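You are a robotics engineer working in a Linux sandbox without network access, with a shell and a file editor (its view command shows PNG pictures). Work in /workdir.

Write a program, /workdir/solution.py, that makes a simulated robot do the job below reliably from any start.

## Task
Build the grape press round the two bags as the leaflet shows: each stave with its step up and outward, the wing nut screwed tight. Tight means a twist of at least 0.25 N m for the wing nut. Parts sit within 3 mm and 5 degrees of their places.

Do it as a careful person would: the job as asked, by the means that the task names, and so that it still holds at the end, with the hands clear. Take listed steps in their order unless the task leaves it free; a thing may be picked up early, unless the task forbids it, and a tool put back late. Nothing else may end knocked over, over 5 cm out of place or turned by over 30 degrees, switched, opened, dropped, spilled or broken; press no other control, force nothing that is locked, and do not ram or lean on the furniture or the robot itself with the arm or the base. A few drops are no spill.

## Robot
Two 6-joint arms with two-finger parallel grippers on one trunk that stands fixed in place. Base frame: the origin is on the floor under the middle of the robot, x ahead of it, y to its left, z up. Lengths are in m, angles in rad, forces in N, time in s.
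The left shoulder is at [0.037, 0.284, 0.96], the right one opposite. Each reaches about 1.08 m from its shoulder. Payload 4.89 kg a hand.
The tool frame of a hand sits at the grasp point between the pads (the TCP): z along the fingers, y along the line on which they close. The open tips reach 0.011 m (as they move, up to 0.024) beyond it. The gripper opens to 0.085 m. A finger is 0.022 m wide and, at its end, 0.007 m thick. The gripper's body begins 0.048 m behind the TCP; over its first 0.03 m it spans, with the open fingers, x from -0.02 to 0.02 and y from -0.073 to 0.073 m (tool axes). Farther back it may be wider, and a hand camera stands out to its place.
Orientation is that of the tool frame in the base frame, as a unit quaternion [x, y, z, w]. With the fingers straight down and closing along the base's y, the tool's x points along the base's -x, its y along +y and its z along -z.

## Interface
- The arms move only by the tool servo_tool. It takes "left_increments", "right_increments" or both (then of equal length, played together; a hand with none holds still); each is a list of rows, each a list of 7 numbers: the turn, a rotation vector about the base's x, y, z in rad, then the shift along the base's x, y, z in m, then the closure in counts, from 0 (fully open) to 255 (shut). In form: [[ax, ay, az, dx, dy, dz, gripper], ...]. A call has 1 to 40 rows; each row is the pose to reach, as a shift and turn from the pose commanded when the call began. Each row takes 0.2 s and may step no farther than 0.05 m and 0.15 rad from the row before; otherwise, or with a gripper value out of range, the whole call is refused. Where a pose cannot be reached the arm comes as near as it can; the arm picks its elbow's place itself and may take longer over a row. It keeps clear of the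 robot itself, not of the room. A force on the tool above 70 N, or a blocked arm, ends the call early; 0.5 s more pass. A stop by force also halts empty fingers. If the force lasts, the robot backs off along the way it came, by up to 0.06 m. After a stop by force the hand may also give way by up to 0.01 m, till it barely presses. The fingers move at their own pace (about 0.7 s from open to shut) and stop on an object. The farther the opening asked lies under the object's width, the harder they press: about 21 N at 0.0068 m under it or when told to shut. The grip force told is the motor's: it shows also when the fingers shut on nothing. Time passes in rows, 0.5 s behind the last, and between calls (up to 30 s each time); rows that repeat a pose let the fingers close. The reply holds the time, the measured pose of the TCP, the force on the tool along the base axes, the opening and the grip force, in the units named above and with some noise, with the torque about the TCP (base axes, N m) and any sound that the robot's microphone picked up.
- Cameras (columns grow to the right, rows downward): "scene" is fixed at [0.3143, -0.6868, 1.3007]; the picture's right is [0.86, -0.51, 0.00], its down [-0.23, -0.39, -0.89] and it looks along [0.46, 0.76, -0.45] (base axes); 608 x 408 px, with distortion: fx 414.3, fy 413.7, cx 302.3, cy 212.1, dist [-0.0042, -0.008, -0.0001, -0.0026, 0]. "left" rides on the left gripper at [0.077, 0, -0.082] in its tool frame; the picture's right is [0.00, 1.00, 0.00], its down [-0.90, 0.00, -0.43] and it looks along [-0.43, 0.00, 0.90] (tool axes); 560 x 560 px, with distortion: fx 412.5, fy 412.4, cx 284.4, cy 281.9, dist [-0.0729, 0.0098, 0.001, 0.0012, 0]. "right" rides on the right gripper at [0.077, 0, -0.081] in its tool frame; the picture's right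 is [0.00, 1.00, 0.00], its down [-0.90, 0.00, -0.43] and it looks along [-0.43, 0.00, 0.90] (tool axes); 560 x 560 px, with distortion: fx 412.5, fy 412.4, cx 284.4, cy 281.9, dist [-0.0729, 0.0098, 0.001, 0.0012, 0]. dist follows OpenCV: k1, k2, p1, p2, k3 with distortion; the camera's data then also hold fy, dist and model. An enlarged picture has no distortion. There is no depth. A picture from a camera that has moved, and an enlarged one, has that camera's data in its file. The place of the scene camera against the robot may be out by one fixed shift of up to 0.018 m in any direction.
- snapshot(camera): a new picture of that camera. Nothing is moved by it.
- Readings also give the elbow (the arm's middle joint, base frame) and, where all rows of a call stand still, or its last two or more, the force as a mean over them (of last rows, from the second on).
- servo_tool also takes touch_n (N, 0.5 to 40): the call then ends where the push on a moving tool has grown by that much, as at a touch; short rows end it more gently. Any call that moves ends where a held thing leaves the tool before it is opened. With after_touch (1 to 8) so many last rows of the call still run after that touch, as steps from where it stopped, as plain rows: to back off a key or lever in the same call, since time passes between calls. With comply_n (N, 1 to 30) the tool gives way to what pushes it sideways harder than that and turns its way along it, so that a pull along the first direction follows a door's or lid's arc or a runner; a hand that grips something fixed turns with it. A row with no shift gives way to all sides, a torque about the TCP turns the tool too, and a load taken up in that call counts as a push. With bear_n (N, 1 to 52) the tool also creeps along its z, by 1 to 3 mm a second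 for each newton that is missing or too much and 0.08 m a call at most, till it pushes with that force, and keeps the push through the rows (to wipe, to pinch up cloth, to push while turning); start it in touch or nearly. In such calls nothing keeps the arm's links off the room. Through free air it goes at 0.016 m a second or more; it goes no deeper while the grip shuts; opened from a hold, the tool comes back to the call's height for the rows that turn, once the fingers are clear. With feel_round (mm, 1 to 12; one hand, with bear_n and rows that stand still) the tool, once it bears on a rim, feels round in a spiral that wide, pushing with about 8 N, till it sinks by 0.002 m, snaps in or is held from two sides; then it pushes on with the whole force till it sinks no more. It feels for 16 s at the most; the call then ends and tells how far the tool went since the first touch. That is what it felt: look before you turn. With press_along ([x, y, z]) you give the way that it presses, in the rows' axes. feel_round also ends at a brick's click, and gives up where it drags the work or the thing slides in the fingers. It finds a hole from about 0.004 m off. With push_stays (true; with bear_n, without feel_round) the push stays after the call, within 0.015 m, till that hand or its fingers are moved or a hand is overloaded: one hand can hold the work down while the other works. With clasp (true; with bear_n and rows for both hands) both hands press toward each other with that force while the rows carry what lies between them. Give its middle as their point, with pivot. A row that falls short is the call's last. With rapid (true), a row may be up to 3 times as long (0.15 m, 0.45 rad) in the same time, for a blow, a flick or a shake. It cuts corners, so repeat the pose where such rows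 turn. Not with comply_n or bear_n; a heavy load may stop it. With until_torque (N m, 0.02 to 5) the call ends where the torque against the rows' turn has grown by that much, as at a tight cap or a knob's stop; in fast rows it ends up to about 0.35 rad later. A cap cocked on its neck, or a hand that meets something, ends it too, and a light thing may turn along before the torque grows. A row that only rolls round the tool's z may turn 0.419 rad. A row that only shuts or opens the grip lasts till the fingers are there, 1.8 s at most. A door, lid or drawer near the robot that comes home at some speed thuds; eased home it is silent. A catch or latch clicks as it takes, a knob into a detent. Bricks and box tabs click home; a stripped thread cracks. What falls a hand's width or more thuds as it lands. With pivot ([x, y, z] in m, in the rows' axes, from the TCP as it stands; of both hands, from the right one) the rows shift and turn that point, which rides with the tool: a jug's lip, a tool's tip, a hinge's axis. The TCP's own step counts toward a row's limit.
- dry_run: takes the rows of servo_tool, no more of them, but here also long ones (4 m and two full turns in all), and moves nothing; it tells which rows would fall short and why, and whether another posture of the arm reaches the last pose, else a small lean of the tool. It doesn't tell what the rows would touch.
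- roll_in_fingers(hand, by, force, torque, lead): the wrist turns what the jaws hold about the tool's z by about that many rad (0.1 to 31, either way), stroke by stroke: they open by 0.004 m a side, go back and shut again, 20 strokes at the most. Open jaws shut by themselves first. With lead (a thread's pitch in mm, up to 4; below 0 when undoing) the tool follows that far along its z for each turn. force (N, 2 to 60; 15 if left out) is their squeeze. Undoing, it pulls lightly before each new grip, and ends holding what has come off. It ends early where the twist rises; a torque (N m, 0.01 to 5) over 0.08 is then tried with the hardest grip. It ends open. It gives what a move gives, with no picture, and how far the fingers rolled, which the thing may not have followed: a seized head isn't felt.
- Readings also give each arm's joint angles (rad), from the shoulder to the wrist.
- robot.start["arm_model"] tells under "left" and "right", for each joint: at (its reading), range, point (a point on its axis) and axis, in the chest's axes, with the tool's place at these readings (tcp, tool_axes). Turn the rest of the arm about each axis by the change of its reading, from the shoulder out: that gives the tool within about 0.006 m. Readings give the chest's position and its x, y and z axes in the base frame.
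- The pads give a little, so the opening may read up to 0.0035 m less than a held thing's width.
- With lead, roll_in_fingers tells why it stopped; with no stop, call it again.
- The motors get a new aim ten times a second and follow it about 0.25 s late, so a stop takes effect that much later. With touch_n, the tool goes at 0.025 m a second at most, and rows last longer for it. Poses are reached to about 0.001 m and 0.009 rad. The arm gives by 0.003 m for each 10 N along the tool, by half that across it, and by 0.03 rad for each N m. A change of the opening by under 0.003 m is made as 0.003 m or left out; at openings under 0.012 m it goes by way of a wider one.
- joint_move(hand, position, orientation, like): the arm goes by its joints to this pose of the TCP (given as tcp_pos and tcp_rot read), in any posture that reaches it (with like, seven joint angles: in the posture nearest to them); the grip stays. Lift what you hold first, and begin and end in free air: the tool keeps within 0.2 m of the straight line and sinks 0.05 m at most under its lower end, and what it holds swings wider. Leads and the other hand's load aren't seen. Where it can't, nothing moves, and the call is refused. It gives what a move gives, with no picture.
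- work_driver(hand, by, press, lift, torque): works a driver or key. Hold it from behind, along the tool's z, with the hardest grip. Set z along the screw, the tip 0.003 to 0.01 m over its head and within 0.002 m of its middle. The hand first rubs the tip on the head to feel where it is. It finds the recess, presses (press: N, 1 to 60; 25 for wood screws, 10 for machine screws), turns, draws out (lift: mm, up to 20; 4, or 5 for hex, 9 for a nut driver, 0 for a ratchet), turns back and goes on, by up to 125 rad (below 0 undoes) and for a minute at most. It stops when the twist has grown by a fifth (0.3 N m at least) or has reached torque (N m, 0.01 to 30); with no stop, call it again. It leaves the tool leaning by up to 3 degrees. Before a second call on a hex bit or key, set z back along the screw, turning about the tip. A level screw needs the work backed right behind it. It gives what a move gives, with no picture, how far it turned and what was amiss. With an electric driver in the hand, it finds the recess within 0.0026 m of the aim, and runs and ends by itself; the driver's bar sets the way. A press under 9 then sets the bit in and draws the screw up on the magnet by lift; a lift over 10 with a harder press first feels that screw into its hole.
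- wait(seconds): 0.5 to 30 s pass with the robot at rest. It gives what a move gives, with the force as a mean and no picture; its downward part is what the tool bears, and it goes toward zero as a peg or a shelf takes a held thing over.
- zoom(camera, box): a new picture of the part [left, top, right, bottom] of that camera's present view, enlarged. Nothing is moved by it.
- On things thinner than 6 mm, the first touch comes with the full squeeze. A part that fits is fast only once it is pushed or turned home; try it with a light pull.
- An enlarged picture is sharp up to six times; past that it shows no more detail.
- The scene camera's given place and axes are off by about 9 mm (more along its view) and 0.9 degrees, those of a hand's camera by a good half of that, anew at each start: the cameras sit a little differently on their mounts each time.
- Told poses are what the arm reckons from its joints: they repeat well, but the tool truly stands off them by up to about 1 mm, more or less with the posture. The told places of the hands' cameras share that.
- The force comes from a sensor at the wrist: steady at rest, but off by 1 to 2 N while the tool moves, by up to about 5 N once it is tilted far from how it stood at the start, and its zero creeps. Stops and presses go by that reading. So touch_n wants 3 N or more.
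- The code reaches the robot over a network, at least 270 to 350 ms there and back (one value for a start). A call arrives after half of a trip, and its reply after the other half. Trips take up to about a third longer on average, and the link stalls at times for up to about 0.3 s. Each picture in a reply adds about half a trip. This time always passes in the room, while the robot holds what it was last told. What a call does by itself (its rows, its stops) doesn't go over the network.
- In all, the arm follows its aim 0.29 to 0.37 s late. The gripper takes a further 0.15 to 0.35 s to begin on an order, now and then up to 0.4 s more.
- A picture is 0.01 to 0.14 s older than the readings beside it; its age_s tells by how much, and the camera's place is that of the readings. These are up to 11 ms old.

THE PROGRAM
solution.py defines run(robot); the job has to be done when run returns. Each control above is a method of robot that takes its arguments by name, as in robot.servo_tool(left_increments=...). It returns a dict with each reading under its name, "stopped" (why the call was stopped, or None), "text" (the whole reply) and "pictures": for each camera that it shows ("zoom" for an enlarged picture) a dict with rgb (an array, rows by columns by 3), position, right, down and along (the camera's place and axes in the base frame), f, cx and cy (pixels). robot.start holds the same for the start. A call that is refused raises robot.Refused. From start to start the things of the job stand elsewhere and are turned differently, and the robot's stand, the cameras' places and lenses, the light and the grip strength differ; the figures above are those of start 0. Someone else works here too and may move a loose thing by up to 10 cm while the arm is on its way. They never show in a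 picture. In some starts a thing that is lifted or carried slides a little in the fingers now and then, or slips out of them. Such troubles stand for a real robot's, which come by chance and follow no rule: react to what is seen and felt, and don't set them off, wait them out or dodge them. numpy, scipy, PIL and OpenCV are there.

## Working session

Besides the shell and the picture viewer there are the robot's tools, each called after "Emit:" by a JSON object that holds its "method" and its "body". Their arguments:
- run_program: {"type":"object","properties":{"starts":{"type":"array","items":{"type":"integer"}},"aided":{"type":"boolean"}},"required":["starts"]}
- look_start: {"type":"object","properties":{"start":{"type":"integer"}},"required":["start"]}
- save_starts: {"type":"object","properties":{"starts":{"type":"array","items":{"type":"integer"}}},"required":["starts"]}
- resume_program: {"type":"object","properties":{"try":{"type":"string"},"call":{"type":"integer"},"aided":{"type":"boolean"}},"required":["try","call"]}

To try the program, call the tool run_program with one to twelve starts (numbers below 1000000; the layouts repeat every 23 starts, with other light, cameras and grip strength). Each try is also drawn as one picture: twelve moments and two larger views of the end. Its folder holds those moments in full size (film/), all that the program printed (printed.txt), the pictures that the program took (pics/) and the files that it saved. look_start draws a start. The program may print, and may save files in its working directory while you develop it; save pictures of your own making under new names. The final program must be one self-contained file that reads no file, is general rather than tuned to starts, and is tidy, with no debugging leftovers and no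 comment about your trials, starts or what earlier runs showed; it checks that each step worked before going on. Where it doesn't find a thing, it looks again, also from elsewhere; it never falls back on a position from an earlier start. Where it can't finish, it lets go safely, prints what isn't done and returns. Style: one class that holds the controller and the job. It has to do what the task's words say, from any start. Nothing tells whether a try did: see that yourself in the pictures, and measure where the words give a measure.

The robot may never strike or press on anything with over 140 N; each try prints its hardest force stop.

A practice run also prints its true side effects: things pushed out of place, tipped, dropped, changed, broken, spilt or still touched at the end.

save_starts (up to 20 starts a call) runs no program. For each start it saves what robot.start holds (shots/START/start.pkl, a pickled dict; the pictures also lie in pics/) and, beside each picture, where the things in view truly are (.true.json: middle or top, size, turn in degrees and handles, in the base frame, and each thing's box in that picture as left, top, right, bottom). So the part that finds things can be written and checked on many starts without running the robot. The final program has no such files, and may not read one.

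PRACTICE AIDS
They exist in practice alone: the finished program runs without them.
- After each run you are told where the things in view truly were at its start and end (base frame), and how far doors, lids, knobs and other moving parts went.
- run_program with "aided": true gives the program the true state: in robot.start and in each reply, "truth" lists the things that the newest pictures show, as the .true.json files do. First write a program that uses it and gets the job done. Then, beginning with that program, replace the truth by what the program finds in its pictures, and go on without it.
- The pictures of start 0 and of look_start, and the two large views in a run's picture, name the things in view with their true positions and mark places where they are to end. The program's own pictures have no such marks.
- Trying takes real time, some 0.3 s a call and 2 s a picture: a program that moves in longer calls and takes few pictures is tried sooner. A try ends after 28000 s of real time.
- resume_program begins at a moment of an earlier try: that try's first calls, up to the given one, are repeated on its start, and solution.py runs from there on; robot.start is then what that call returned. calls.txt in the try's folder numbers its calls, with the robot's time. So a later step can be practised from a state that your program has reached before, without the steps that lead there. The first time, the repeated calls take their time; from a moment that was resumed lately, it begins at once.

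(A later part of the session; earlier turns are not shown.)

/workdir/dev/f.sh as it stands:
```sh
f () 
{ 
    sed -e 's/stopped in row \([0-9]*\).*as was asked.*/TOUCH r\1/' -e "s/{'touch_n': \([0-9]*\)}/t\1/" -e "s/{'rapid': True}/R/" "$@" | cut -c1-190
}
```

```bash
cd /workdir/dev; cat show.py; . ./f.sh; f ../runs/014_start0/log.txt | awk '/TAKE #22/{p=1} /#36 /{p=0} p' | cut -c1-170; f ../runs/014_start0/log.txt | awk '/#7[6-9] /{p=1} /TAKE #120/{p=0} p' | cut -c1-170; rm -f v.png; OMP_NUM_THREADS=1 python3 show.py 014_0 25 29 29p
```

```text
# show.py RUN_START n [n...] : the program's views side by side, with what it believes outlined
from lib import *
d='/workdir/runs/'+sys.argv[1].replace('_','_start'); ims=[]
for n in sys.argv[2:]:
    plain=n.endswith('p'); n=int(n.rstrip('p')); g,v=revive(d+'/v%03d.pkl'%n); held=g.held[v.hand]
    items=[(t.kind,t.pose) for t in g.things if not (held and t is held.part) and norm(t.pose[:2,3]-v.tool[:2,3])<0.3]
    if held: items.append((held.part.kind,v.tool@held.seat))
    im=draw(g,v,[] if plain else items); cv2.putText(im,str(n),(5,20),0,0.7,(255,255,255),2); ims.append(im)
while len(ims)%2 and len(ims)>3: ims.append(ims[0]*0)
k=len(ims) if len(ims)<=3 else len(ims)//2
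cv2.imwrite('/workdir/dev/v.png',np.vstack([np.hstack(ims[i:i+k]) for i in range(0,len(ims),k)]))
TAKE #22 bag [899.  25.] left cost 9.3 bite [29. 24. 40.] lean 23 slant -0 to d[ 0.6  0.  34. ] r[0. 0. 0.]
  #23 44.2s l R z110.8 miss [-0.2 -0.7 -0.2] [-0.3 -0.2  0.3] F [-0.1 -1.  -1.8] T [ 2.  2. -1.] w59.2 
  #25 48.4s l t6 z53.5 miss [-1.1 -0.2  0.3] [ 0.5  0.1 -0.2] F [ 0.1 -1.4 -1.5] T [ 8.  4. -1.] w59.2 
  #26 50.9s l  z53.6  F [ 0.1 -1.4 -2.1] T [6. 0. 1.] w39.6 
  #27 52.7s l  z84.5 miss [0.4 0.  0.9] [-0.  0. -0.] F [ 0.6 -1.5 -1.7] T [ 9.  1. -1.] w39.6 
  took True moved d[ 0.4 -0.7 -0. ] r[-0.   0.   0.5] support 0.87
  #28 55.7s l R z272.3 miss [-0.3  0.7 -1.3] [0.  0.1 0. ] F [ 0.1 -1.3 -4.3] T [10.  2. -2.] w39.6 
  held v29 d[-0. -0. -0.] r[ 0.  0. -0.] origin [0. 0. 0.] support 0.24
  #30 63.8s l t6 z137.4 miss [-0.3 -0.6 25.3] [ 0.2 -0.4 -0.1] F [-0.1 -1.8 -4.1] T [16. -3. -2.] w39.6 TOUCH r32
  press v31 d[0.4 0.3 0. ] r[0. 0. 0.]
  #32 66.2s l t8 z136.3 miss [-1.4 -0.5 50.7] [ 0.1 -0.3 -0.1] F [-1.  -1.4 -1.8] T [-9.  5. -6.] w39.6 TOUCH r5
  #33 68.4s l t25 z136.1 miss [-1.1  0.2 24. ] [-0.4 -0.5 -0.1] F [-0.7 -1.6 -1.2] T [ 8. -1. -1.] w39.6 TOUCH r7
  #34 71.8s l  z273.3 miss [-0.2 -0.6 -0.3] [0.5 0.5 0.3] F [-0.1 -1.4 -3.7] T [15. -1. -3.] w39.6 
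  held v35 d[-0. -0. -0.] r[ 0.  0. -0.] origin [0. 0. 0.] support 0.23
  #76 185.2s l  z272.7 miss [ 0.6 -0.7 -0.9] [0.7 0.4 0.3] F [ 0.  -0.6 -4.7] T [ 0.  1. -3.] w39.6 
  #77 187.9s l R z273.1 miss [-0.2 -0.3 -0.5] [-0.1 -0.2  0.1] F [-0.7 -1.3 -4.2] T [  9. -10.   2.] w39.6 
  held v78 d[-0. -0. -0.] r[ 0.  0. -0.] origin [0. 0. 0.] support 0.21
  #80 199.3s l t6 z89.2 miss [-0.6  0.4 25.6] [ 0.1 -0.2 -0.4] F [-0.4 -0.4 -4.5] T [-4. -5. -2.] w39.6 TOUCH r5
  #81 201.4s l t8 z84.6 miss [ 0.1  1.3 33. ] [-0.1  0.  -0.3] F [ 0.5  0.6 -1.6] T [-6.  1.  0.] w39.6 TOUCH r7
  #82 203.9s l  z129.3 miss [-0.6 -1.1 -0.3] [-0.  0.  0.] F [-0.1 -0.1 -2.6] T [-14.  -1.  -2.] w44.8 
TAKE #82 bag [861. 310.] left cost 6.3 bite [ 29. -24.  40.] lean 10 slant 0 to d[ 0.6  0.  34. ] r[0. 0. 0.]
  #83 209.0s l R z120.1 miss [ 0.  -0.7 -0. ] [0.2 0.3 0.4] F [ 0.5  0.9 -0.1] T [-12.   7.   2.] w60.0 
  #85 213.6s l t6 z52.9 miss [0.4 0.  0.6] [0.1 0.2 0.1] F [ 0.5  0.5 -0.3] T [-5.  7.  4.] w60.0 
  #86 216.3s l  z52.9  F [ 0.6 -0.3  3.3] T [-24.  22.   4.] w39.2 
  #87 218.2s l  z82.2 miss [-0.3  0.1 -0.7] [-0.  0. -0.] F [ 0.6  1.  -2. ] T [-20.  11.   1.] w39.2 
  took True moved d[ 5.1  6.9 -0. ] r[ 0.   0.  -7.9] support 0.91
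  #88 221.2s l R z272.7 miss [-0.   0.1 -0.2] [-0.  -0.1 -0.1] F [ 0.1  0.6 -2.5] T [-13.   1.   0.] w39.2 
  held v89 d[-0.1 -0.3  0.1] r[ 0.1 -0.1 -0.5] origin [-0.5 -0.5  0. ] support 0.68
  #90 230.2s l t6 z111.3 miss [ 0.1 -1.  -0.2] [ 0.3 -0.1 -0.2] F [ 0.3  0.6 -1.6] T [-15.   5.   2.] w39.2 
  press v91 d[-0.5  0.4 -0. ] r[-0.  0. -0.]
  #92 233.8s l t8 z87.0 miss [ 0.2 -0.4  2. ] [-0.2  0.3 -0. ] F [-1.1  1.2  3.2] T [-11.   1.   3.] w39.2 
  #93 236.7s l  z129.9 miss [-0.1  0.1 -2.1] [ 0.  0. -0.] F [0.2 0.6 0.5] T [-7.  5. -2.] w44.8 
  seated 0.94 d[-0.4 -0.4 -0. ] r[ 0.3  0.4 -0.6] True
TAKE #94 bag [ 906. -115.] right cost 7.8 bite [29. 24. 40.] lean 10 slant -0 to d[-0.6  0.  34. ] r[  0.   0. 180.]
  #95 241.4s l R z359.8 miss [ 0.  -0.4 -0.2] [-0.2  0.1  0. ] F [ 0.1  0.1 -0.6] T [-2.  2. -1.] w44.8 
  #96 245.2s r R z109.6 miss [-0.7 -0.1  0.3] [0.  0.2 0.1] F [ 0.4 -0.3  0.9] T [2. 3. 3.] w59.2 
  #98 249.3s r t6 z52.7 miss [ 0.8 -0.5  0.4] [ 0.2 -0.4 -0.2] F [ 0.8  0.1 -0.2] T [-1.  8.  3.] w59.2 
  #99 251.1s r  z52.7  F [1.4 0.3 0.1] T [-8. 11.  5.] w39.2 
  #100 253.0s r  z82.8 miss [-0.4  0.4  0.1] [-0.1  0.1  0. ] F [ 0.9  0.3 -2.6] T [-6. 12.  1.] w39.2 
  took True moved d[ 1.1 -1.4 -0. ] r[-0.   0.   0.8] support 0.90
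  #101 256.4s r R z272.1 miss [ 0.  -0.2 -0.6] [-0.1  0.4  0.3] F [ 0.4 -0.6 -2.6] T [7. 2. 2.] w39.2 
  held v102 d[-1.2 -0.7 -0.3] r[ 0.2  1.3 -0. ] origin [-0.2 -0.8  0. ] support 0.78
  #103 259.6s r R z271.8 miss [ 0.6 -1.2  0.3] [ 0.1 -0.2 -0.1] F [ 0.8 -0.1 -2.3] T [-3.  7.  4.] w39.2 
  held v104 d[-0.4 -0.1  0.2] r[0.  0.2 0. ] origin [-0.2 -0.1  0.3] support 0.75
  #106 271.2s r t6 z62.2 miss [-0.1 -0.7 -0.1] [ 0.2 -0.  -0.2] F [ 0.7  0.1 -1.9] T [-5.  5.  2.] w39.2 
  #107 273.6s r t8 z53.4 miss [0.2 0.7 3.1] [-0.2 -0.1  0.3] F [-0.5  0.3  3.4] T [-20.   2.   1.] w39.2 
  #108 277.1s r  z95.6 miss [ 0.1  0.1 -2.8] [0.1 0.1 0. ] F [ 0.   0.1 -0.5] T [ 2. -3. -2.] w44.8 
TAKE #108 bag [920. -18.] right cost 8.3 bite [29. 24. 40.] lean 10 slant 0 to d[-0.6  0.  34. ] r[  0.   0. 180.]
  #109 282.4s r R z120.1 miss [-0.6 -0.3 -0. ] [-0.2  0.   0.4] F [0.4 0.5 1. ] T [-7.  2.  1.] w59.6 
  #111 287.0s r t6 z52.2 miss [ 0.4  0.2 -0.1] [ 0.1  0.5 -0.2] F [0.5 0.5 0.1] T [-6.  3.  2.] w59.6 
  #112 288.9s r  z52.2  F [0.5 0.9 0.7] T [-3.  1.  1.] w39.2 
  #113 290.8s r  z82.2 miss [-0.3 -0.2  0. ] [-0.  0. -0.] F [-0.3  0.3 -2.6] T [-8. -7. -3.] w39.2 
  took True moved d[ 1.5  1.  -0. ] r[-0.   0.   0.2] support 0.92
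  #114 293.8s r R z272.2 miss [ 0.1  0.3 -0. ] [ 0.1 -0.1 -0.1] F [ 0.9  0.1 -1.4] T [-9.  8.  3.] w39.2 
  held v115 d[ 0.8 -0.7 -0. ] r[-0.4  0.8  0.4] origin [ 1.3 -0.3 -0.5] support 0.70
  #116 302.2s r t6 z110.5 miss [ 0.8 -0.1 -0.1] [-0.1  0.1 -0.1] F [ 0.4  0.4 -1. ] T [-13.   3.   0.] w39.2 
  press v117 d[-0.6  0.4  0. ] r[ 0. -0. -0.]
  #118 305.8s r t8 z86.4 miss [0.8 0.3 2.3] [ 0.2 -0.   0. ] F [ 0.9 -1.   2.7] T [11.  8.  3.] w39.2 
  #119 308.6s r  z129.0 miss [-0.6  0.  -2.4] [-0.   0.  -0.1] F [ 1.2 -0.1  0.1] T [ 3. 12.  1.] w44.8 
  seated 0.94 d[-1.   0.4  0.2] r[-0.2  0.8 -0.2] TrueTraceback (most recent call last):
  File "/workdir/dev/show.py", line 5, in <module>
    plain=n.endswith('p'); n=int(n.rstrip('p')); g,v=revive(d+'/v%03d.pkl'%n); held=g.held[v.hand]
                                                     ~~~~~~^^^^^^^^^^^^^^^^^^
  File "/workdir/dev/lib.py", line 39, in revive
    d=load(f); g=GrapePress.__new__(GrapePress); g.shapes=g.part_shapes(); g.clouds={}; g.random=np.random.default_rng(0)
  File "/workdir/dev/lib.py", line 5, in load
    def load(f): return pickle.load(open(f,'rb'))
                                    ~~~~^^^^^^^^
FileNotFoundError: [Errno 2] No such file or directory: '/workdir/runs/014_start0/v025.pkl'
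```

```bash
cd /workdir; cat src/30_pictures.py
```

```text
    # ------------------------------------------------------------------ pictures

    def look(self, hand):
        view = self.view_of(hand, self.robot.snapshot(camera=hand)["pictures"][hand])
        self.tool[hand] = view.tool
        return view

    def view_of(self, hand, picture):
        """A picture without its distortion, with the camera's told pose and the hand's outline in it."""
        focus = np.array([picture["f"], picture.get("fy", picture["f"])])
        middle = np.array([picture["cx"], picture["cy"]])
        K = np.array([[focus[0], 0, middle[0]], [0, focus[1], middle[1]], [0, 0, 1]])
        size = picture["rgb"].shape[1::-1]
        maps = cv2.initUndistortRectifyMap(K, np.array(picture.get("dist", [0] * 5), float), None, K, size, cv2.CV_32FC1)
        rgb = cv2.remap(picture["rgb"].astype(np.float32), *maps, cv2.INTER_CUBIC, borderMode=cv2.BORDER_REPLICATE)
        told = self.told_camera(picture)
        view = Record(hand=hand, rgb=cv2.GaussianBlur(rgb, (0, 0), 0.6), focus=focus, middle=middle, told=told,
                      tool=told @ inv(self.mount[hand]), colours=None)
        fingers = [self.put(view.tool, piece) for piece in self.hand_shape(self.width[hand])[:8]]
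        rim = 5 if hand in self.calibrated else 45
        view.hidden = cv2.dilate(self.render(view, fingers), np.ones((rim, rim), np.uint8)) > 0
        return view

    @staticmethod
    def told_camera(picture):
        T = np.eye(4)
        axes = np.array([picture["right"], picture["down"], picture["along"]]).T
        T[:3, :3], T[:3, 3] = Rotation.from_matrix(axes).as_matrix(), picture["position"]
        return T

    def camera(self, view):
        return view.told @ self.mount_error[view.hand]

    def project(self, view, points):
        camera = self.camera(view)
        local = (np.asarray(points) - camera[:3, 3]) @ camera[:3, :3]
        return local[..., :2] / np.maximum(local[..., 2:], 0.01) * view.focus + view.middle

    def render(self, view, pieces):
        mask = np.zeros(view.rgb.shape[:2], np.uint8)
        for piece in pieces:
            corners = np.clip(self.project(view, piece), -5000, 5000).astype(np.float32)
            cv2.fillConvexPoly(mask, np.round(cv2.convexHull(corners) * 16).astype(np.int32), 1, shift=4)
        return mask

    @staticmethod
    def sample(image, pixels, outside=0):
        """The image's values at an array of pixel positions."""
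        if not pixels.size:
            return np.zeros(pixels.shape[:-1] + image.shape[2:])
        at = pixels.astype(np.float32).reshape(len(pixels), -1, 2)
        values = cv2.remap(image, at, None, cv2.INTER_LINEAR, borderMode=cv2.BORDER_CONSTANT, borderValue=outside)
        return values.reshape(pixels.shape[:-1] + image.shape[2:])

    def in_sight(self, view, pixels):
        return self.sample(view.hidden.astype(np.float32), pixels, outside=1) < 0.01

    def table_grid(self, area, step, height):
        x, y = np.meshgrid(np.arange(area[0], area[1], step), np.arange(area[2], area[3], step), indexing="ij")
        return np.dstack([x, y, np.full_like(x, TABLE + height)])

    def balance(self, views):
        """Takes the table's colour in these views of one camera as that camera's grey."""
        grid = self.table_grid((0.66, 1.0, -0.5, 0.6), 0.01, 0).reshape(-1, 3)
        pixels = [self.project(view, grid) for view in views]
        colours = np.vstack([self.sample(v.rgb, p[self.in_sight(v, p)]) for v, p in zip(views, pixels)])
        self.grey[views[0].hand] = np.median(colours, axis=0).astype(np.float32)

    def colours(self, view):
        """How much each pixel looks like each material, from 0 to 1."""
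        if view.colours is None:
            balanced = cv2.GaussianBlur(view.rgb, (0, 0), 0.7) / self.grey[view.hand]
            hue, saturation, value = cv2.split(cv2.cvtColor(np.maximum(balanced, 1e-3), cv2.COLOR_RGB2HSV))
            hue = np.where(hue > 180, hue - 360, hue)

            def rise(x, low, high):
                return np.clip((x - low) / (high - low), 0, 1)

            strong = rise(saturation * value, 0.025, 0.05)
            view.colours = {
                "red": strong * rise(hue, -16, -8) * rise(hue, 15, 10) * rise(saturation, 0.2, 0.42),
                "purple": strong * rise(hue, -85, -70) * rise(hue, -10, -18) * rise(saturation, 0.07, 0.16),
                "black": rise(value, 0.68, 0.48) * rise(saturation * value, 0.11, 0.06),
                "wood": strong * rise(hue, 9, 15) * rise(hue, 58, 48) * rise(saturation, 0.1, 0.21)}
        return view.colours

    # ------------------------------------------------------------------ fitting shapes to pictures

    def uncovered(self, view, points, others):
        """Which points the camera sees past these convex pieces, each given by the planes of its faces."""
        eye, clear = self.camera(view)[:3, 3], np.ones(len(points), bool)
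        for planes in others:
            slope = (points - eye) @ planes[:, :3].T
            crossing = (0.0008 - planes[:, 3] - planes[:, :3] @ eye) / np.where(slope == 0, 1e-12, slope)
            clear &= np.where(slope < 0, crossing, 0).max(axis=1) >= np.where(slope < 0, 1, crossing).min(axis=1).clip(max=0.995)
        return clear

    def outline(self, view, pieces, T, others=()):
        """Points on a shape's outline in this view (in its own frame), and the outward normals there."""
        points, normals = [], []
        for piece in pieces:
            pixels = self.project(view, self.put(T, piece))
            a = cv2.convexHull(pixels.astype(np.float32), returnPoints=False)[:, 0]
            b = np.roll(a, -1)
            along = pixels[b] - pixels[a]
            length = norm(along, axis=1)
            ends = np.cumsum(length)
            marks = np.linspace(0, ends[-1], int(np.clip(ends[-1] / 3, 4, 400)), endpoint=False) + 0.5
            edge = np.minimum(np.searchsorted(ends, marks), len(a) - 1)
            left = ((ends[edge] - marks) / np.maximum(length[edge], 1e-6))[:, None]
            points.append(piece[a[edge]] * left + piece[b[edge]] * (1 - left))
            normals.append(along[edge][:, ::-1] * (1, -1) / np.maximum(length[edge], 1e-6)[:, None])
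        points, normals = np.vstack(points), np.vstack(normals)
        pixels = self.project(view, self.put(T, points))
        body = self.render(view, [self.put(T, piece) for piece in pieces]).astype(np.float32)
        keep = (self.sample(body, pixels + 2.5 * normals) < 0.3) & self.in_sight(view, pixels)
        keep[keep] = self.uncovered(view, self.put(T, points[keep]), others)
        return points[keep], normals[keep]

    def edges(self, view, pixels, normals, span, colour=None):
        """The likeliest edge along each normal: where it lies and how far it can be trusted, from 0 to 1."""
        steps = np.arange(-span - 2.5, span + 2.6, 0.5)
        line = pixels[:, None] + normals[:, None] * steps[:, None]
        profile = self.sample(view.rgb, line) / self.grey[view.hand]
        strength = norm(profile[:, 4:] - profile[:, :-4], axis=2)[:, 2:-2]
        score = np.sqrt(strength[:, 1:-1]) * np.exp(-0.5 * (steps[5:-5] / span) ** 2)
        score *= (strength[:, 1:-1] >= strength[:, 2:]) & (strength[:, 1:-1] > strength[:, :-2])
        score *= self.in_sight(view, line[:, 10:]) & self.in_sight(view, line[:, :-10])
        fits = np.ones_like(score)
        if colour:
            likeness = self.sample(self.colours(view)[colour], line)
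            fits = likeness[:, 1:-9] * (1 - 0.7 * likeness[:, 10:])
        rows, best = np.arange(len(pixels)), np.argmax(score * fits, axis=1)
        before, peak, after = (strength[rows, best + k] for k in range(3))
        offset = steps[5 + best] + 0.25 * np.clip((after - before) / (2 * peak - before - after + 1e-6), -1, 1)
        trust = np.clip(peak / 0.1 - 0.3, 0, 1) * np.sqrt(fits[rows, best]) * (score[rows, best] > 0)
        return pixels + normals * offset[:, None], trust

    def observe(self, view, kind, pieces, T, span, others=()):
        """Points on a shape's edges and their normals in the view; where the picture has them, how surely,
        and by how many pixels the real thing may depart from the shape."""
        def found(points, normals, colour, lumps=0.0):
            placed = self.put(T, points)
            slack = lumps * view.focus[0] / norm(placed - view.told[:3, 3], axis=1)
            reach = max(span, 2 * np.median(slack)) if len(slack) else span
            return points, normals, *self.edges(view, self.project(view, placed), normals, reach, colour), slack

        seen = [found(*self.outline(view, pieces, T, others), COLOUR[kind], 0.001 * (kind == "bag"))]
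        if kind == "bag" and T[2, 2] > 0.5:
            seen.append(found(*self.outline(view, self.shapes["tie"], T, others), "wood"))
        if kind == "press" and span < 3:
            rims, tangents = self.socket_rims()
            clear = self.uncovered(view, self.put(T, rims), others)
            pixels = self.project(view, self.put(T, rims[clear]))
            along = self.project(view, self.put(T, (rims + 1e-3 * tangents)[clear])) - pixels
            seen.append(found(rims[clear], along[:, ::-1] * (1, -1) / norm(along, axis=1, keepdims=True), None))
        return (view, *map(np.concatenate, zip(*seen)))

    def fit(self, views, kind, T, spread, spans=(12, 6, 3, 2), others=(), pieces=None, frame=None):
        """Moves a shape until its outline lies on the pictures' edges.

        spread tells how far it may be off: shifts along the frame's axes, then turns about them (by default,
        the base's axes at its middle). Returns the pose and its support: the share of the outline that lies on
        an edge, with more weight on the stretches that tell where the shape is.
        """
        pieces = self.shapes[kind] if pieces is None else pieces
        frame = self.pose(self.put(T, np.vstack(pieces).mean(axis=0))) if frame is None else frame
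        others = [ConvexHull(piece).equations for piece in others]
        local, change, prior = inv(frame) @ T, np.zeros(6), np.diag(1 / np.square(spread))

        def moved(c):
            return frame @ self.pose(c[:3], turn=c[3:]) @ local

        def misses(c):
            return np.concatenate([((self.project(v, self.put(moved(c), p)) - q) * n).sum(axis=1)
                                   for v, p, n, q, *_ in seen])

        for span in spans:
            seen = [self.observe(view, kind, pieces, T, span, others) for view in views]
            trust, slack = (np.concatenate([item[k] for item in seen]) for k in (4, 5))
            if len(trust) < 15:
                return T, 0.0
            miss, step = misses(change), np.zeros(6)
            slopes = np.array([(misses(change + 1e-5 * axis) - miss) / 1e-5 for axis in np.eye(6)]).T
            for scale in (span, span / 2, span / 4, span / 4):
                weights = trust / (1 + ((miss + slopes @ step) / np.maximum(scale, slack)) ** 2)
                weighted = slopes.T * weights / np.maximum(max(1.5, span / 2), 3 * slack) ** 2
                step = -np.linalg.solve(weighted @ slopes + prior, weighted @ miss + prior @ change)
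            change += step
            T = moved(change)
        on_edge = (trust > 0.25) & (abs(misses(change)) < 1.5 + slack)
        telling = norm(slopes * spread, axis=1) / (1.5 + slack)
        return T, on_edge @ telling / telling.sum()
```

```bash
cd /workdir/dev; rm -f v.png; OMP_NUM_THREADS=1 python3 show.py 014_0 24 29 29p
```

```text
(no output)
```

View /workdir/dev/v.png

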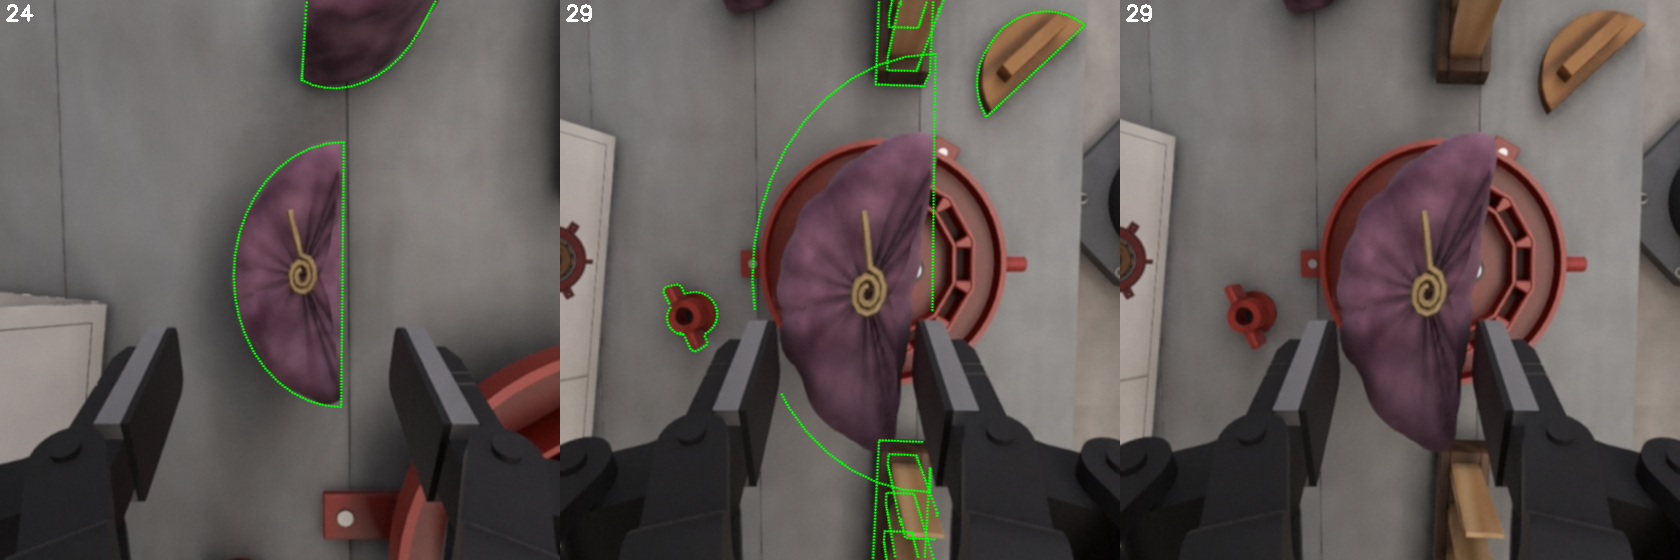

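```bash
cd /workdir/dev; . ./f.sh; f ../runs/014_start8/log.txt | awk '/TAKE #34/{p=1} /#54 /{p=0} p' | cut -c1-170; f ../runs/014_start8/log.txt | awk '/#8[6-9] /{p=1} /#125 /{p=0} p' | cut -c1-170; rm -f v.png; OMP_NUM_THREADS=1 python3 show.py 014_8 41 47 47p
```

```text
TAKE #34 bag [ 712. -290.] right cost 6.3 bite [ 29. -24.  40.] lean 10 slant 0 to d[ 0.6  0.  34. ] r[0. 0. 0.]
  #35 80.5s r R z120.7 miss [ 0.5 -0.1  0.8] [ 0.2 -0.  -0.2] F [-1.1 -0.7  0.3] T [ 14. -15.  -3.] w59.2 
  #37 85.2s r t6 z51.9 miss [ 0.1  0.1 -0.4] [-0.5  0.1 -0.2] F [-0.5 -0.5  0.2] T [ 9. -7. -1.] w59.2 
  #38 87.6s r  z52.1  F [-0.4 -0.2  0.3] T [ 5. -6. -2.] w39.2 
  #39 89.5s r  z82.4 miss [-0.4  0.1  0.3] [-0.  -0.1  0. ] F [-0.4 -0.6 -1.8] T [ 12. -13.  -5.] w39.2 
  took True moved d[-0.6  2.2  0. ] r[-0.   0.   0.1] support 0.92
  #40 92.9s r R z271.6 miss [ 0.2  0.  -0.5] [ 0.2 -0.2  0.2] F [-1.  -0.5 -2.9] T [  3. -18.  -3.] w37.7 
  held v41 d[-0.7 -0.8 10.4] r[ 0.  -4.8 -1.2] origin [-5.1 -1.1 11.6] support 0.61
  #42 102.2s r t6 z120.6 miss [-0.1  0.1 -0. ] [0.  0.1 0.1] F [-1.5  0.  -2.1] T [ -7. -24.  -4.] w37.7 
  press v43 d[ 0.1 -0.3 -0. ] r[-0.  0. -0.]
  #44 105.9s r t8 z102.0 miss [-0.6  1.   7.9] [ 0.4  0.  -0. ] F [-1.2  0.2 -0.3] T [  7. -17.  -7.] w37.7 TOUCH r10
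  #45 107.7s r t25 z120.7 miss [-0.5 -1.2  0.1] [-0.6  0.  -0. ] F [-0.5  0.2 -2.7] T [-8. -9. -3.] w37.7 
  #46 111.5s r  z281.6 miss [-0.2 -0.4 -0.5] [-0.6  0.  -0. ] F [-1.2  0.1 -2.7] T [ -6. -20.  -8.] w37.7 
  held v47 d[2.1 0.9 0.2] r[ 0.2  0.  -0.7] origin [1.7 0.5 0. ] support 0.58
  #48 120.4s r t6 z121.0 miss [-0.8  0.3  0.8] [0.2 0.1 0.2] F [-0.7 -0.2 -2.6] T [ -3. -13.   0.] w37.7 
  press v49 d[ 0.3 -0.2 -0. ] r[-0.  0.  0.]
  #50 124.0s r t8 z103.9 miss [-1.2  0.9 10.2] [ 0.4  0.1 -0.1] F [-2.6  1.3 -2. ] T [ 9. -6.  0.] w37.7 TOUCH r10
  #51 125.8s r t25 z119.5 miss [ 1.1 -0.9 -0.7] [-0.6 -0.2 -0.3] F [-0.3 -0.2 -3.4] T [ 1. -7. -2.] w37.7 
  #52 129.6s r  z282.3 miss [-0.4  0.   0.6] [-0.   0.3  0.2] F [-0.7 -0.2 -2.5] T [ -2. -11.  -3.] w37.7 
  held v53 d[0.9 0.4 0. ] r[ 0.1 -0.4 -0.7] origin [0.2 0.1 0. ] support 0.60
  #86 232.7s r t8 z116.0 miss [-2.2 -0.3 25.6] [ 0.  -0.7 -0.6] F [ 2.9 -0.1 -4.1] T [-15. -41. -17.] w36.3 TOUCH r5
  #87 234.0s r t25 z118.2 miss [-1.7 -0.2  1.3] [0.1 0.4 0.2] F [ 2.6  0.7 -2. ] T [  2. -25. -13.] w36.3 
  #88 237.8s r  z277.2 miss [-1.3  0.1 -1.2] [-0.1  0.8  0.5] F [-0.7  0.2 -2.9] T [ -7. -12.  -3.] w36.3 
  #89 241.1s r R z279.0 miss [-0.1  0.6  0.6] [-0.2 -0.3 -0.1] F [-0.9  0.  -2.7] T [ -2. -14.  -3.] w36.3 
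  held v90 d[ 0.  -1.3  0. ] r[-0.4 -4.   0.8] origin [-2.6 -0.8  0.9] support 0.69
  #92 253.1s r t6 z67.6 miss [-0.3  0.6  0.1] [-0.1  0.1  0.2] F [-0.7  0.  -2.1] T [ -8. -11.  -1.] w36.3 
  #93 255.5s r t8 z56.4 miss [ 0.3 -1.2  0.9] [ 0.2 -0.3 -0.5] F [-0.7 -0.9 -1.4] T [ 7. -8.  0.] w36.3 
  #94 258.1s r  z100.7 miss [-0.6  1.  -0.7] [ 0. -0. -0.] F [-0.5  0.5 -1.4] T [-1. -9. -4.] w44.4 
TAKE #94 bag [ 652. -260.] right cost 6.3 bite [ 29. -24.  40.] lean 10 slant 0 to d[ 0.6  0.  34. ] r[0. 0. 0.]
  #95 261.4s r R z120.6 miss [ 0.6 -0.4  0.4] [0.1 0.3 0.2] F [-1.   0.5  0. ] T [ -6. -13.  -1.] w59.6 
  #97 266.0s r t6 z51.7 miss [-0.5 -0.5 -0.6] [-0.4  0.  -0.1] F [ 0.2 -0.1 -0.4] T [3. 3. 2.] w59.6 
  #98 268.4s r  z52.0  F [ 0.4 -0.7 -0.4] T [6. 1. 0.] w39.2 
  #99 270.3s r  z82.1 miss [-0.2  0.3  0.1] [-0.1 -0.1 -0.2] F [-0.3 -0.5 -2.8] T [ 4. -5.  0.] w39.2 
  took True moved d[ 1.4 -2.  -0. ] r[-0.   0.  -0.2] support 0.94
  #100 274.0s r R z271.8 miss [-0.   0.3 -0.2] [ 0.2  0.1 -0.1] F [-0.5 -0.1 -2.8] T [ -1. -10.  -2.] w39.2 
  held v101 d[-0.1 -0.2  0.1] r[ 0.2 -0.7 -0.2] origin [-0.8 -0.5  0.1] support 0.82
  #102 282.4s r t6 z110.5 miss [-0.6  0.1 -0. ] [ 0.1  0.3 -0.3] F [-0.8 -0.3 -2.4] T [  0. -13.  -1.] w39.2 
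  press v103 d[ 0.1 -0.3 -0. ] r[0. 0. 0.]
  #104 285.9s r t8 z86.2 miss [-0.9 -0.5  2.2] [-0.4  0.1  0.1] F [-0.5 -0.3  1.7] T [15.  2.  2.] w39.2 
  #105 288.8s r  z129.4 miss [ 0.1 -0.2 -1.8] [-0.  -0.2 -0. ] F [-0.7  0.2 -1.2] T [  1. -10.  -5.] w44.4 
  seated 0.89 d[-0.5 -0.5  0.2] r[0.  0.5 0.1] True
TAKE #106 bag [1032.  -63.] right cost 38.6 bite [29. 22. 48.] lean 42 slant -14 to d[129.5 170.7   0. ] r[  -0.    -0.  -179.8]
  #107 295.1s r R z126.7 miss [-0.9 -0.1 -0.2] [-0.  -0.1  0.1] F [-1.6  1.  -1.4] T [  0. -21. -12.] w59.6 
  #109 299.6s r t6 z60.9 miss [0.2 0.5 0.8] [ 0.  -0.   0.2] F [-2.   0.3 -1. ] T [  4. -30. -17.] w59.6 
  #110 301.9s r  z61.4  F [-0.4  0.7  1.2] T [  8. -16. -14.] w42.9 
  #111 304.3s r  z97.3 miss [ 0.6 -0.6  5.9] [ 0.  -0.5  0.1] F [-2.8 -0.6  4.8] T [ 13. -31. -18.] w0.7 stopped in row 4 (right hand): the held thing left the tool; the 
  #112 308.1s r  z137.8 miss [-0.3  0.6 -4.5] [-0.1  0.3 -0. ] F [-1.7  0.5 -2.3] T [ 12. -28. -18.] w59.6 
  took False moved d[ 1.  -0.6 -0. ] r[ 0.   0.  -0.2] support 0.91
  #113 313.4s r R z359.9 miss [ 0.7 -0.9 -0.1] [-0.2 -0.   0.1] F [-0.6 -0.5  0.8] T [ 9. -5. -3.] w85.1 
  #114 315.5s l R z390.1 miss [ 0.2 -0.1  0.1] [-0.2  0.1  0. ] F [-0.4  0.   0.3] T [ 1. -2.  2.] w85.1 
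  #114 315.5s r R z390.1 miss [-0.3  0.7  0.1] [0.2 0.  0. ] F [-0.3 -0.9  0.7] T [14. -4. -3.] w85.1 
  #117 319.0s l R z390.4 miss [ 0.2 -0.4  0.4] [0.1 0.1 0. ] F [-0.7 -0.5  0.3] T [ 10. -11.   2.] w85.1 
  #117 319.0s r R z389.8 miss [ 0.5  0.1 -0.2] [-0.2  0.1 -0.1] F [ 0.  -0.2 -0.1] T [ 3. -2. -1.] w85.1 
FOUND #119 {'rack': 2, 'board': 2, 'block': 1, 'bag': 2, 'hoop': 1, 'nut': 1, 'stave': 12} kept 22111112
TAKE #119 bag [1033.  -62.] right cost 37.9 bite [29. 22. 48.] lean 42 slant -14 to d[129.5 170.7   0. ] r[  -0.    -0.  -179.8]
  #120 324.9s l R z359.8 miss [-0.9  0.4 -0.2] [ 0.3 -0.3  0. ] F [0.  0.3 0. ] T [0. 2. 1.] w85.1 
  #121 328.8s r R z123.7 miss [-0.4  0.7  0.2] [-0.1  0.3  0.1] F [-1.3  0.6 -1.5] T [  3. -22. -13.] w60.3 
  #123 333.0s r t6 z60.7 miss [-0.2  0.5  0.6] [ 0.3 -0.1 -0.1] F [-1.5  0.5 -1. ] T [  2. -21. -14.] w60.3 
  #124 335.5s r  z61.8  F [ 0.3 -1.6  1.5] T [  7. -22. -12.] w42.9 
```

View /workdir/dev/v.png

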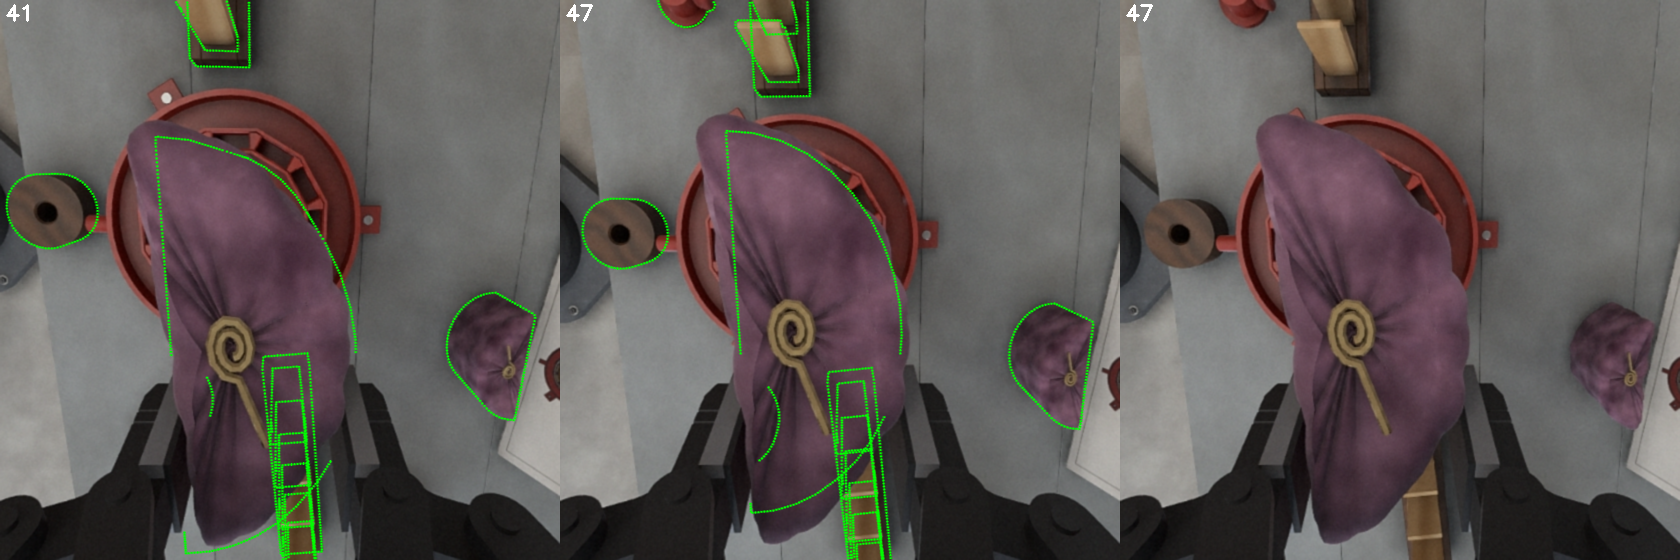

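```bash
cd /workdir/dev; cat lib.py | sed -n 1,60p; cat ../src/10_geometry.py
```

```text
import glob,pickle,numpy as np,cv2,sys,os
def source(): return ''.join(open(f).read() for f in sorted(glob.glob('/workdir/src/[0-9]*.py')))
ns={}; exec(compile(source(),'sol','exec'),ns); globals().update(ns)
np.set_printoptions(precision=4,suppress=True,linewidth=170)
def load(f): return pickle.load(open(f,'rb'))
def bare(start):
    g=GrapePress.__new__(GrapePress); g.shapes=g.part_shapes(); g.mount={}; g.mount_error={h:np.eye(4) for h in HANDS}; g.calibrated=set(); g.grey={}; g.width={h:0.085 for h in HANDS}
    for h in HANDS:
        T=g.pose(start[h+'_tcp_pos'],turn=Rotation.from_quat(start[h+'_tcp_rot']).as_rotvec()); g.mount[h]=inv(T)@g.told_camera(start['pictures'][h])
        g.balance([g.view_of(h,start['pictures'][h])])
    return g
def draw(g,v,items,scale=1,im=None):
    im=cv2.resize(np.clip(v.rgb,0,255).astype(np.uint8)[...,::-1],None,fx=scale,fy=scale,interpolation=cv2.INTER_CUBIC) if im is None else im
    for kind,T in items:
        P,n=g.outline(v,g.shapes[kind] if isinstance(kind,str) else kind,T)
        for u in g.project(v,g.put(T,P)): cv2.circle(im,tuple(np.round(((u+0.5)*scale-0.5)*16).astype(int)),10,(0,255,0),-1,cv2.LINE_AA,4)
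    return im
import json
def truth(s):
    th={}
    for c in ('scene','left','right'):
        for t in json.load(open(f'/workdir/shots/{s}/pics/000_{c}.true.json'))['things']: th[(t['name'],tuple(t['centre']))]=t
    out=[]
    for t in th.values():
        k=t['name'].split()[-1]; off={'bag':0.0295,'board':0.0312}.get(k,0)
        T=GrapePress.pose((*t['centre'][:2],t['foot_top_z'][0]),np.radians(t['yaw']+(-90 if k=='stave' else 90)))@GrapePress.pose((-off,0,0)); out.append((k,T))
    return out
class FakeRobot:
    def __init__(s,start): s.start=start
def surveyed(s):
    d=(glob.glob(f'/workdir/runs/00[78]_start{s}'))[0]
    g=GrapePress(FakeRobot(load(f'/workdir/shots/{s}/start.pkl')))
    g.mount_error,g.press,g.grey=load(d+'/cal.pkl'); g.calibrated=set(HANDS)
    if s==14:
        for h in HANDS: g.press[h]=g.press[h]@g.pose(yaw=2*np.pi/3)
    return g,[g.view_of(x['hand'],x['pic']) for x in map(load,sorted(glob.glob(d+'/v*.pkl')))]
SURVEYED=[0,1,2,3,4,5,6,7,8,10,11,13,14,18,19]
def revive(f):
    d=load(f); g=GrapePress.__new__(GrapePress); g.shapes=g.part_shapes(); g.clouds={}; g.random=np.random.default_rng(0)
    g.mount_error,g.press,g.grey,g.things,g.held,g.opening,g.calibrated,g.mount=(d[k] for k in 'err press grey things held opening calibrated mount'.split())
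    g.shoulder=d.get('shoulder') or {'left':np.array([0.037,0.284,0.96]),'right':np.array([0.037,-0.284,0.96])}
    g.width={h:d.get('width',0.085) for h in HANDS}; g.tool={}
    if 'pic' not in d: return g,None
    v=g.view_of(d['hand'],d['pic']); g.tool[d['hand']]=v.tool
    return g,v
def six(T): return 'd%s r%s' % (np.round(T[:3, 3] * 1000, 1), np.round(np.degrees(GrapePress.turn_of(T)), 1))
    # ------------------------------------------------------------------ geometry

    @staticmethod
    def pose(at=(0, 0, 0), yaw=0.0, turn=None):
        """A pose from a position and a yaw, or a rotation vector."""
        T = np.eye(4)
        T[:3, :3] = cv2.Rodrigues(np.array((0, 0, yaw) if turn is None else turn, float))[0]
        T[:3, 3] = at
        return T

    @staticmethod
    def put(T, points):
        return np.asarray(points, float) @ T[:3, :3].T + T[:3, 3]

    @staticmethod
    def turn_of(T):
        return Rotation.from_matrix(T[:3, :3]).as_rotvec()

    @staticmethod
    def yaw_of(T):
        return np.arctan2(T[1, 0], T[0, 0])

    @classmethod
    def near(cls, A, B, distance, angle):
        return norm(A[:3, 3] - B[:3, 3]) < distance and norm(cls.turn_of(inv(A) @ B)) < angle

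    @staticmethod
    def wrap(angle):
        return (angle + np.pi) % (2 * np.pi) - np.pi

    @staticmethod
    def prism(outline, low, high):
        """Corners of an upright prism, from measures in mm."""
        return np.array([(x, y, z) for z in (low, high) for x, y in outline]) / 1000

    @classmethod
    def box(cls, xs, ys, zs):
        return cls.prism([(x, y) for x in xs for y in ys], *zs)

    @staticmethod
    def arc(radius, corners, half=np.pi):
        angles = np.linspace(-half, half, corners + 1)
        return np.c_[radius * np.cos(angles), radius * np.sin(angles)]

    @classmethod
    def part_shapes(cls):
        """Convex pieces of each kind of thing. Bags and boards have their origin on the press's axis."""
        prism, box, arc = cls.prism, cls.box, cls.arc

        def segment(radius, flat):
            return arc(radius, 16, np.arccos(flat / radius))

        inner, outer = arc(64.2, 36), arc(66.7, 36)
        spout = prism(arc(6, 12), -117, -90)[:, [2, 0, 1]] + (0, 0, 0.035)
        wing = np.r_[box((-4, 4), (15, 26.5), (12, 30.5)), box((-2, 2), (13, 29), (12, 30.5)),
                     box((-2, 2), (15, 26.5), (9.5, 33))]
        sack = arc(1, 20, np.pi / 2)
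        feet = [cls.put(cls.pose(yaw=k * 2 * np.pi / 3), box((70, 122), (-11, 11), (0, 4))) for k in range(3)]
        return {
            "press": [np.r_[prism(arc(96, 48), 32, 47.4), prism(arc(90, 48), 27, 32)],
                      cls.put(cls.pose(yaw=np.pi / 12), prism(arc(72, 12), 30, RING_TOP * 1000)),
                      prism(arc(7, 12), 30, SPINDLE_TOP * 1000), spout] + feet,
            "bag": [np.r_[prism(sack * (38.3, 46.6) + (10.4, 0), 3.5, 62), prism(sack * (36, 45) + (11, 0), 1, 64.6),
                          prism(sack * (20, 25) + (13, 0), 0, 66.6)]],
            "tie": [prism(arc(4.7, 16) + (24, 0), 64.7, 68.2),
                    prism(np.r_[arc(0.75, 6) + (24.3, -6.3), arc(0.75, 6) + (28.3, -21.3)], 66.4, 67.2)],
            "stave": [box((-5, 5), (-12.5, 12.5), (0, 84)),
                      np.r_[box((-5, 1), (-12.5, 12.5), (84, 103)), box((-5, -2), (-12.5, 12.5), (103, 108))]],
            "rack": [box((-21, 21), (-104.7, 104.7), (0, 25.5))],
            "hoop": [prism(np.r_[inner[k:k + 2], outer[k:k + 2]], 0, 15.5) for k in range(36)]
                    + [box((-5.8, 5.8), (side * 66, side * 89.6), (0.5, 15)) for side in (-1, 1)],
            "board": [prism(segment(53.4, 8.8), 0, 11.6), box((18, 30), (-30, 30), (11.6, 27.4))],
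            "block": [prism(arc(29, 32), 0, 30)],
            "nut": [prism(arc(20, 24), 0, 4.7), prism(arc(14, 24), 4.7, 26)] + [wing, wing * (1, -1, 1)],
        }

    @staticmethod
    def tip(width):
        """How far the finger tips reach beyond the tool's centre point at this opening."""
        return np.sqrt(0.0575 ** 2 - (width / 2 - 0.0055) ** 2) - 0.033

    @classmethod
    def hand_shape(cls, width):
        """Convex pieces of the hand at this opening, in the tool frame; the two pads come first."""
        box, y, z = cls.box, width * 500, cls.tip(width) * 1000
        elbow_y, elbow_z = np.interp(y, (0, 20, 42.5), (56, 62, 63)), np.interp(y, (0, 20, 42.5), (-63, -74, -87))
        knuckle = box((-14.5, 14.5), (y + 1, y + 14), (z - 50, z - 38))
        joint = box((-14.5, 14.5), (y + 19, y + 31), (z - 57, z - 45))
        finger = [box((-11, 11), (y, y + 7.5), (z - 38, z)),
                  box((-7.5, 7.5), (y + 7, y + 13), (z - 38, z - 6)), np.r_[knuckle, joint],
                  np.r_[knuckle, box((-19.5, 19.5), (7, 20), (-84, -62))],
                  np.r_[joint, box((-14, 14), (elbow_y - 24, elbow_y + 7), (elbow_z - 7, elbow_z + 6))]]
        return [piece * (1, side, 1) for piece in finger for side in (1, -1)] + [
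            np.r_[box((-18, 18), (-23, 23), (-60, -48)), box((-21, 21), (-44, 44), (-105, -76))],
            cls.prism(cls.arc(41, 12), -200, -92), cls.prism(cls.arc(62, 12), -300, -185),
            box((-57, -28), (-18, 18), (-130, -88)), box((35, 102), (-16, 16), (-130, -84))]

    @staticmethod
    def surface(piece, step):
        """Points spread over the faces of a convex piece, its corners among them."""
        points = [piece]
        for a, b, c in piece[ConvexHull(piece).simplices]:
            count = int(max(norm(b - a), norm(c - a), norm(c - b)) / step) + 1
            u, v = np.mgrid[:count + 1, :count + 1]
            points.append(a + (np.outer(u[u + v <= count], b - a) + np.outer(v[u + v <= count], c - a)) / count)
        points = np.vstack(points)
        return np.vstack([piece, points[np.unique(np.round(points / step), axis=0, return_index=True)[1]]])

    @staticmethod
    def walls(pieces):
        """Pieces as they hinder a hand that comes from above: the lines round each one's plan, and its top."""
        return [(ConvexHull(piece[:, :2]).equations, piece[:, 2].max()) for piece in pieces]

    @staticmethod
    def room(points, walls):
        """The least level distance from the points to what stands higher than they are; below zero if they meet."""
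        points = points[np.argsort(points[:, 2])]
        room = 0.05
        for lines, top in walls:
            lower = points[:np.searchsorted(points[:, 2], top + 0.0004), :2]
            if len(lower):
                room = min(room, (lines[:, :2] @ lower.T + lines[:, 2:]).max(axis=0).min())
        return room
```

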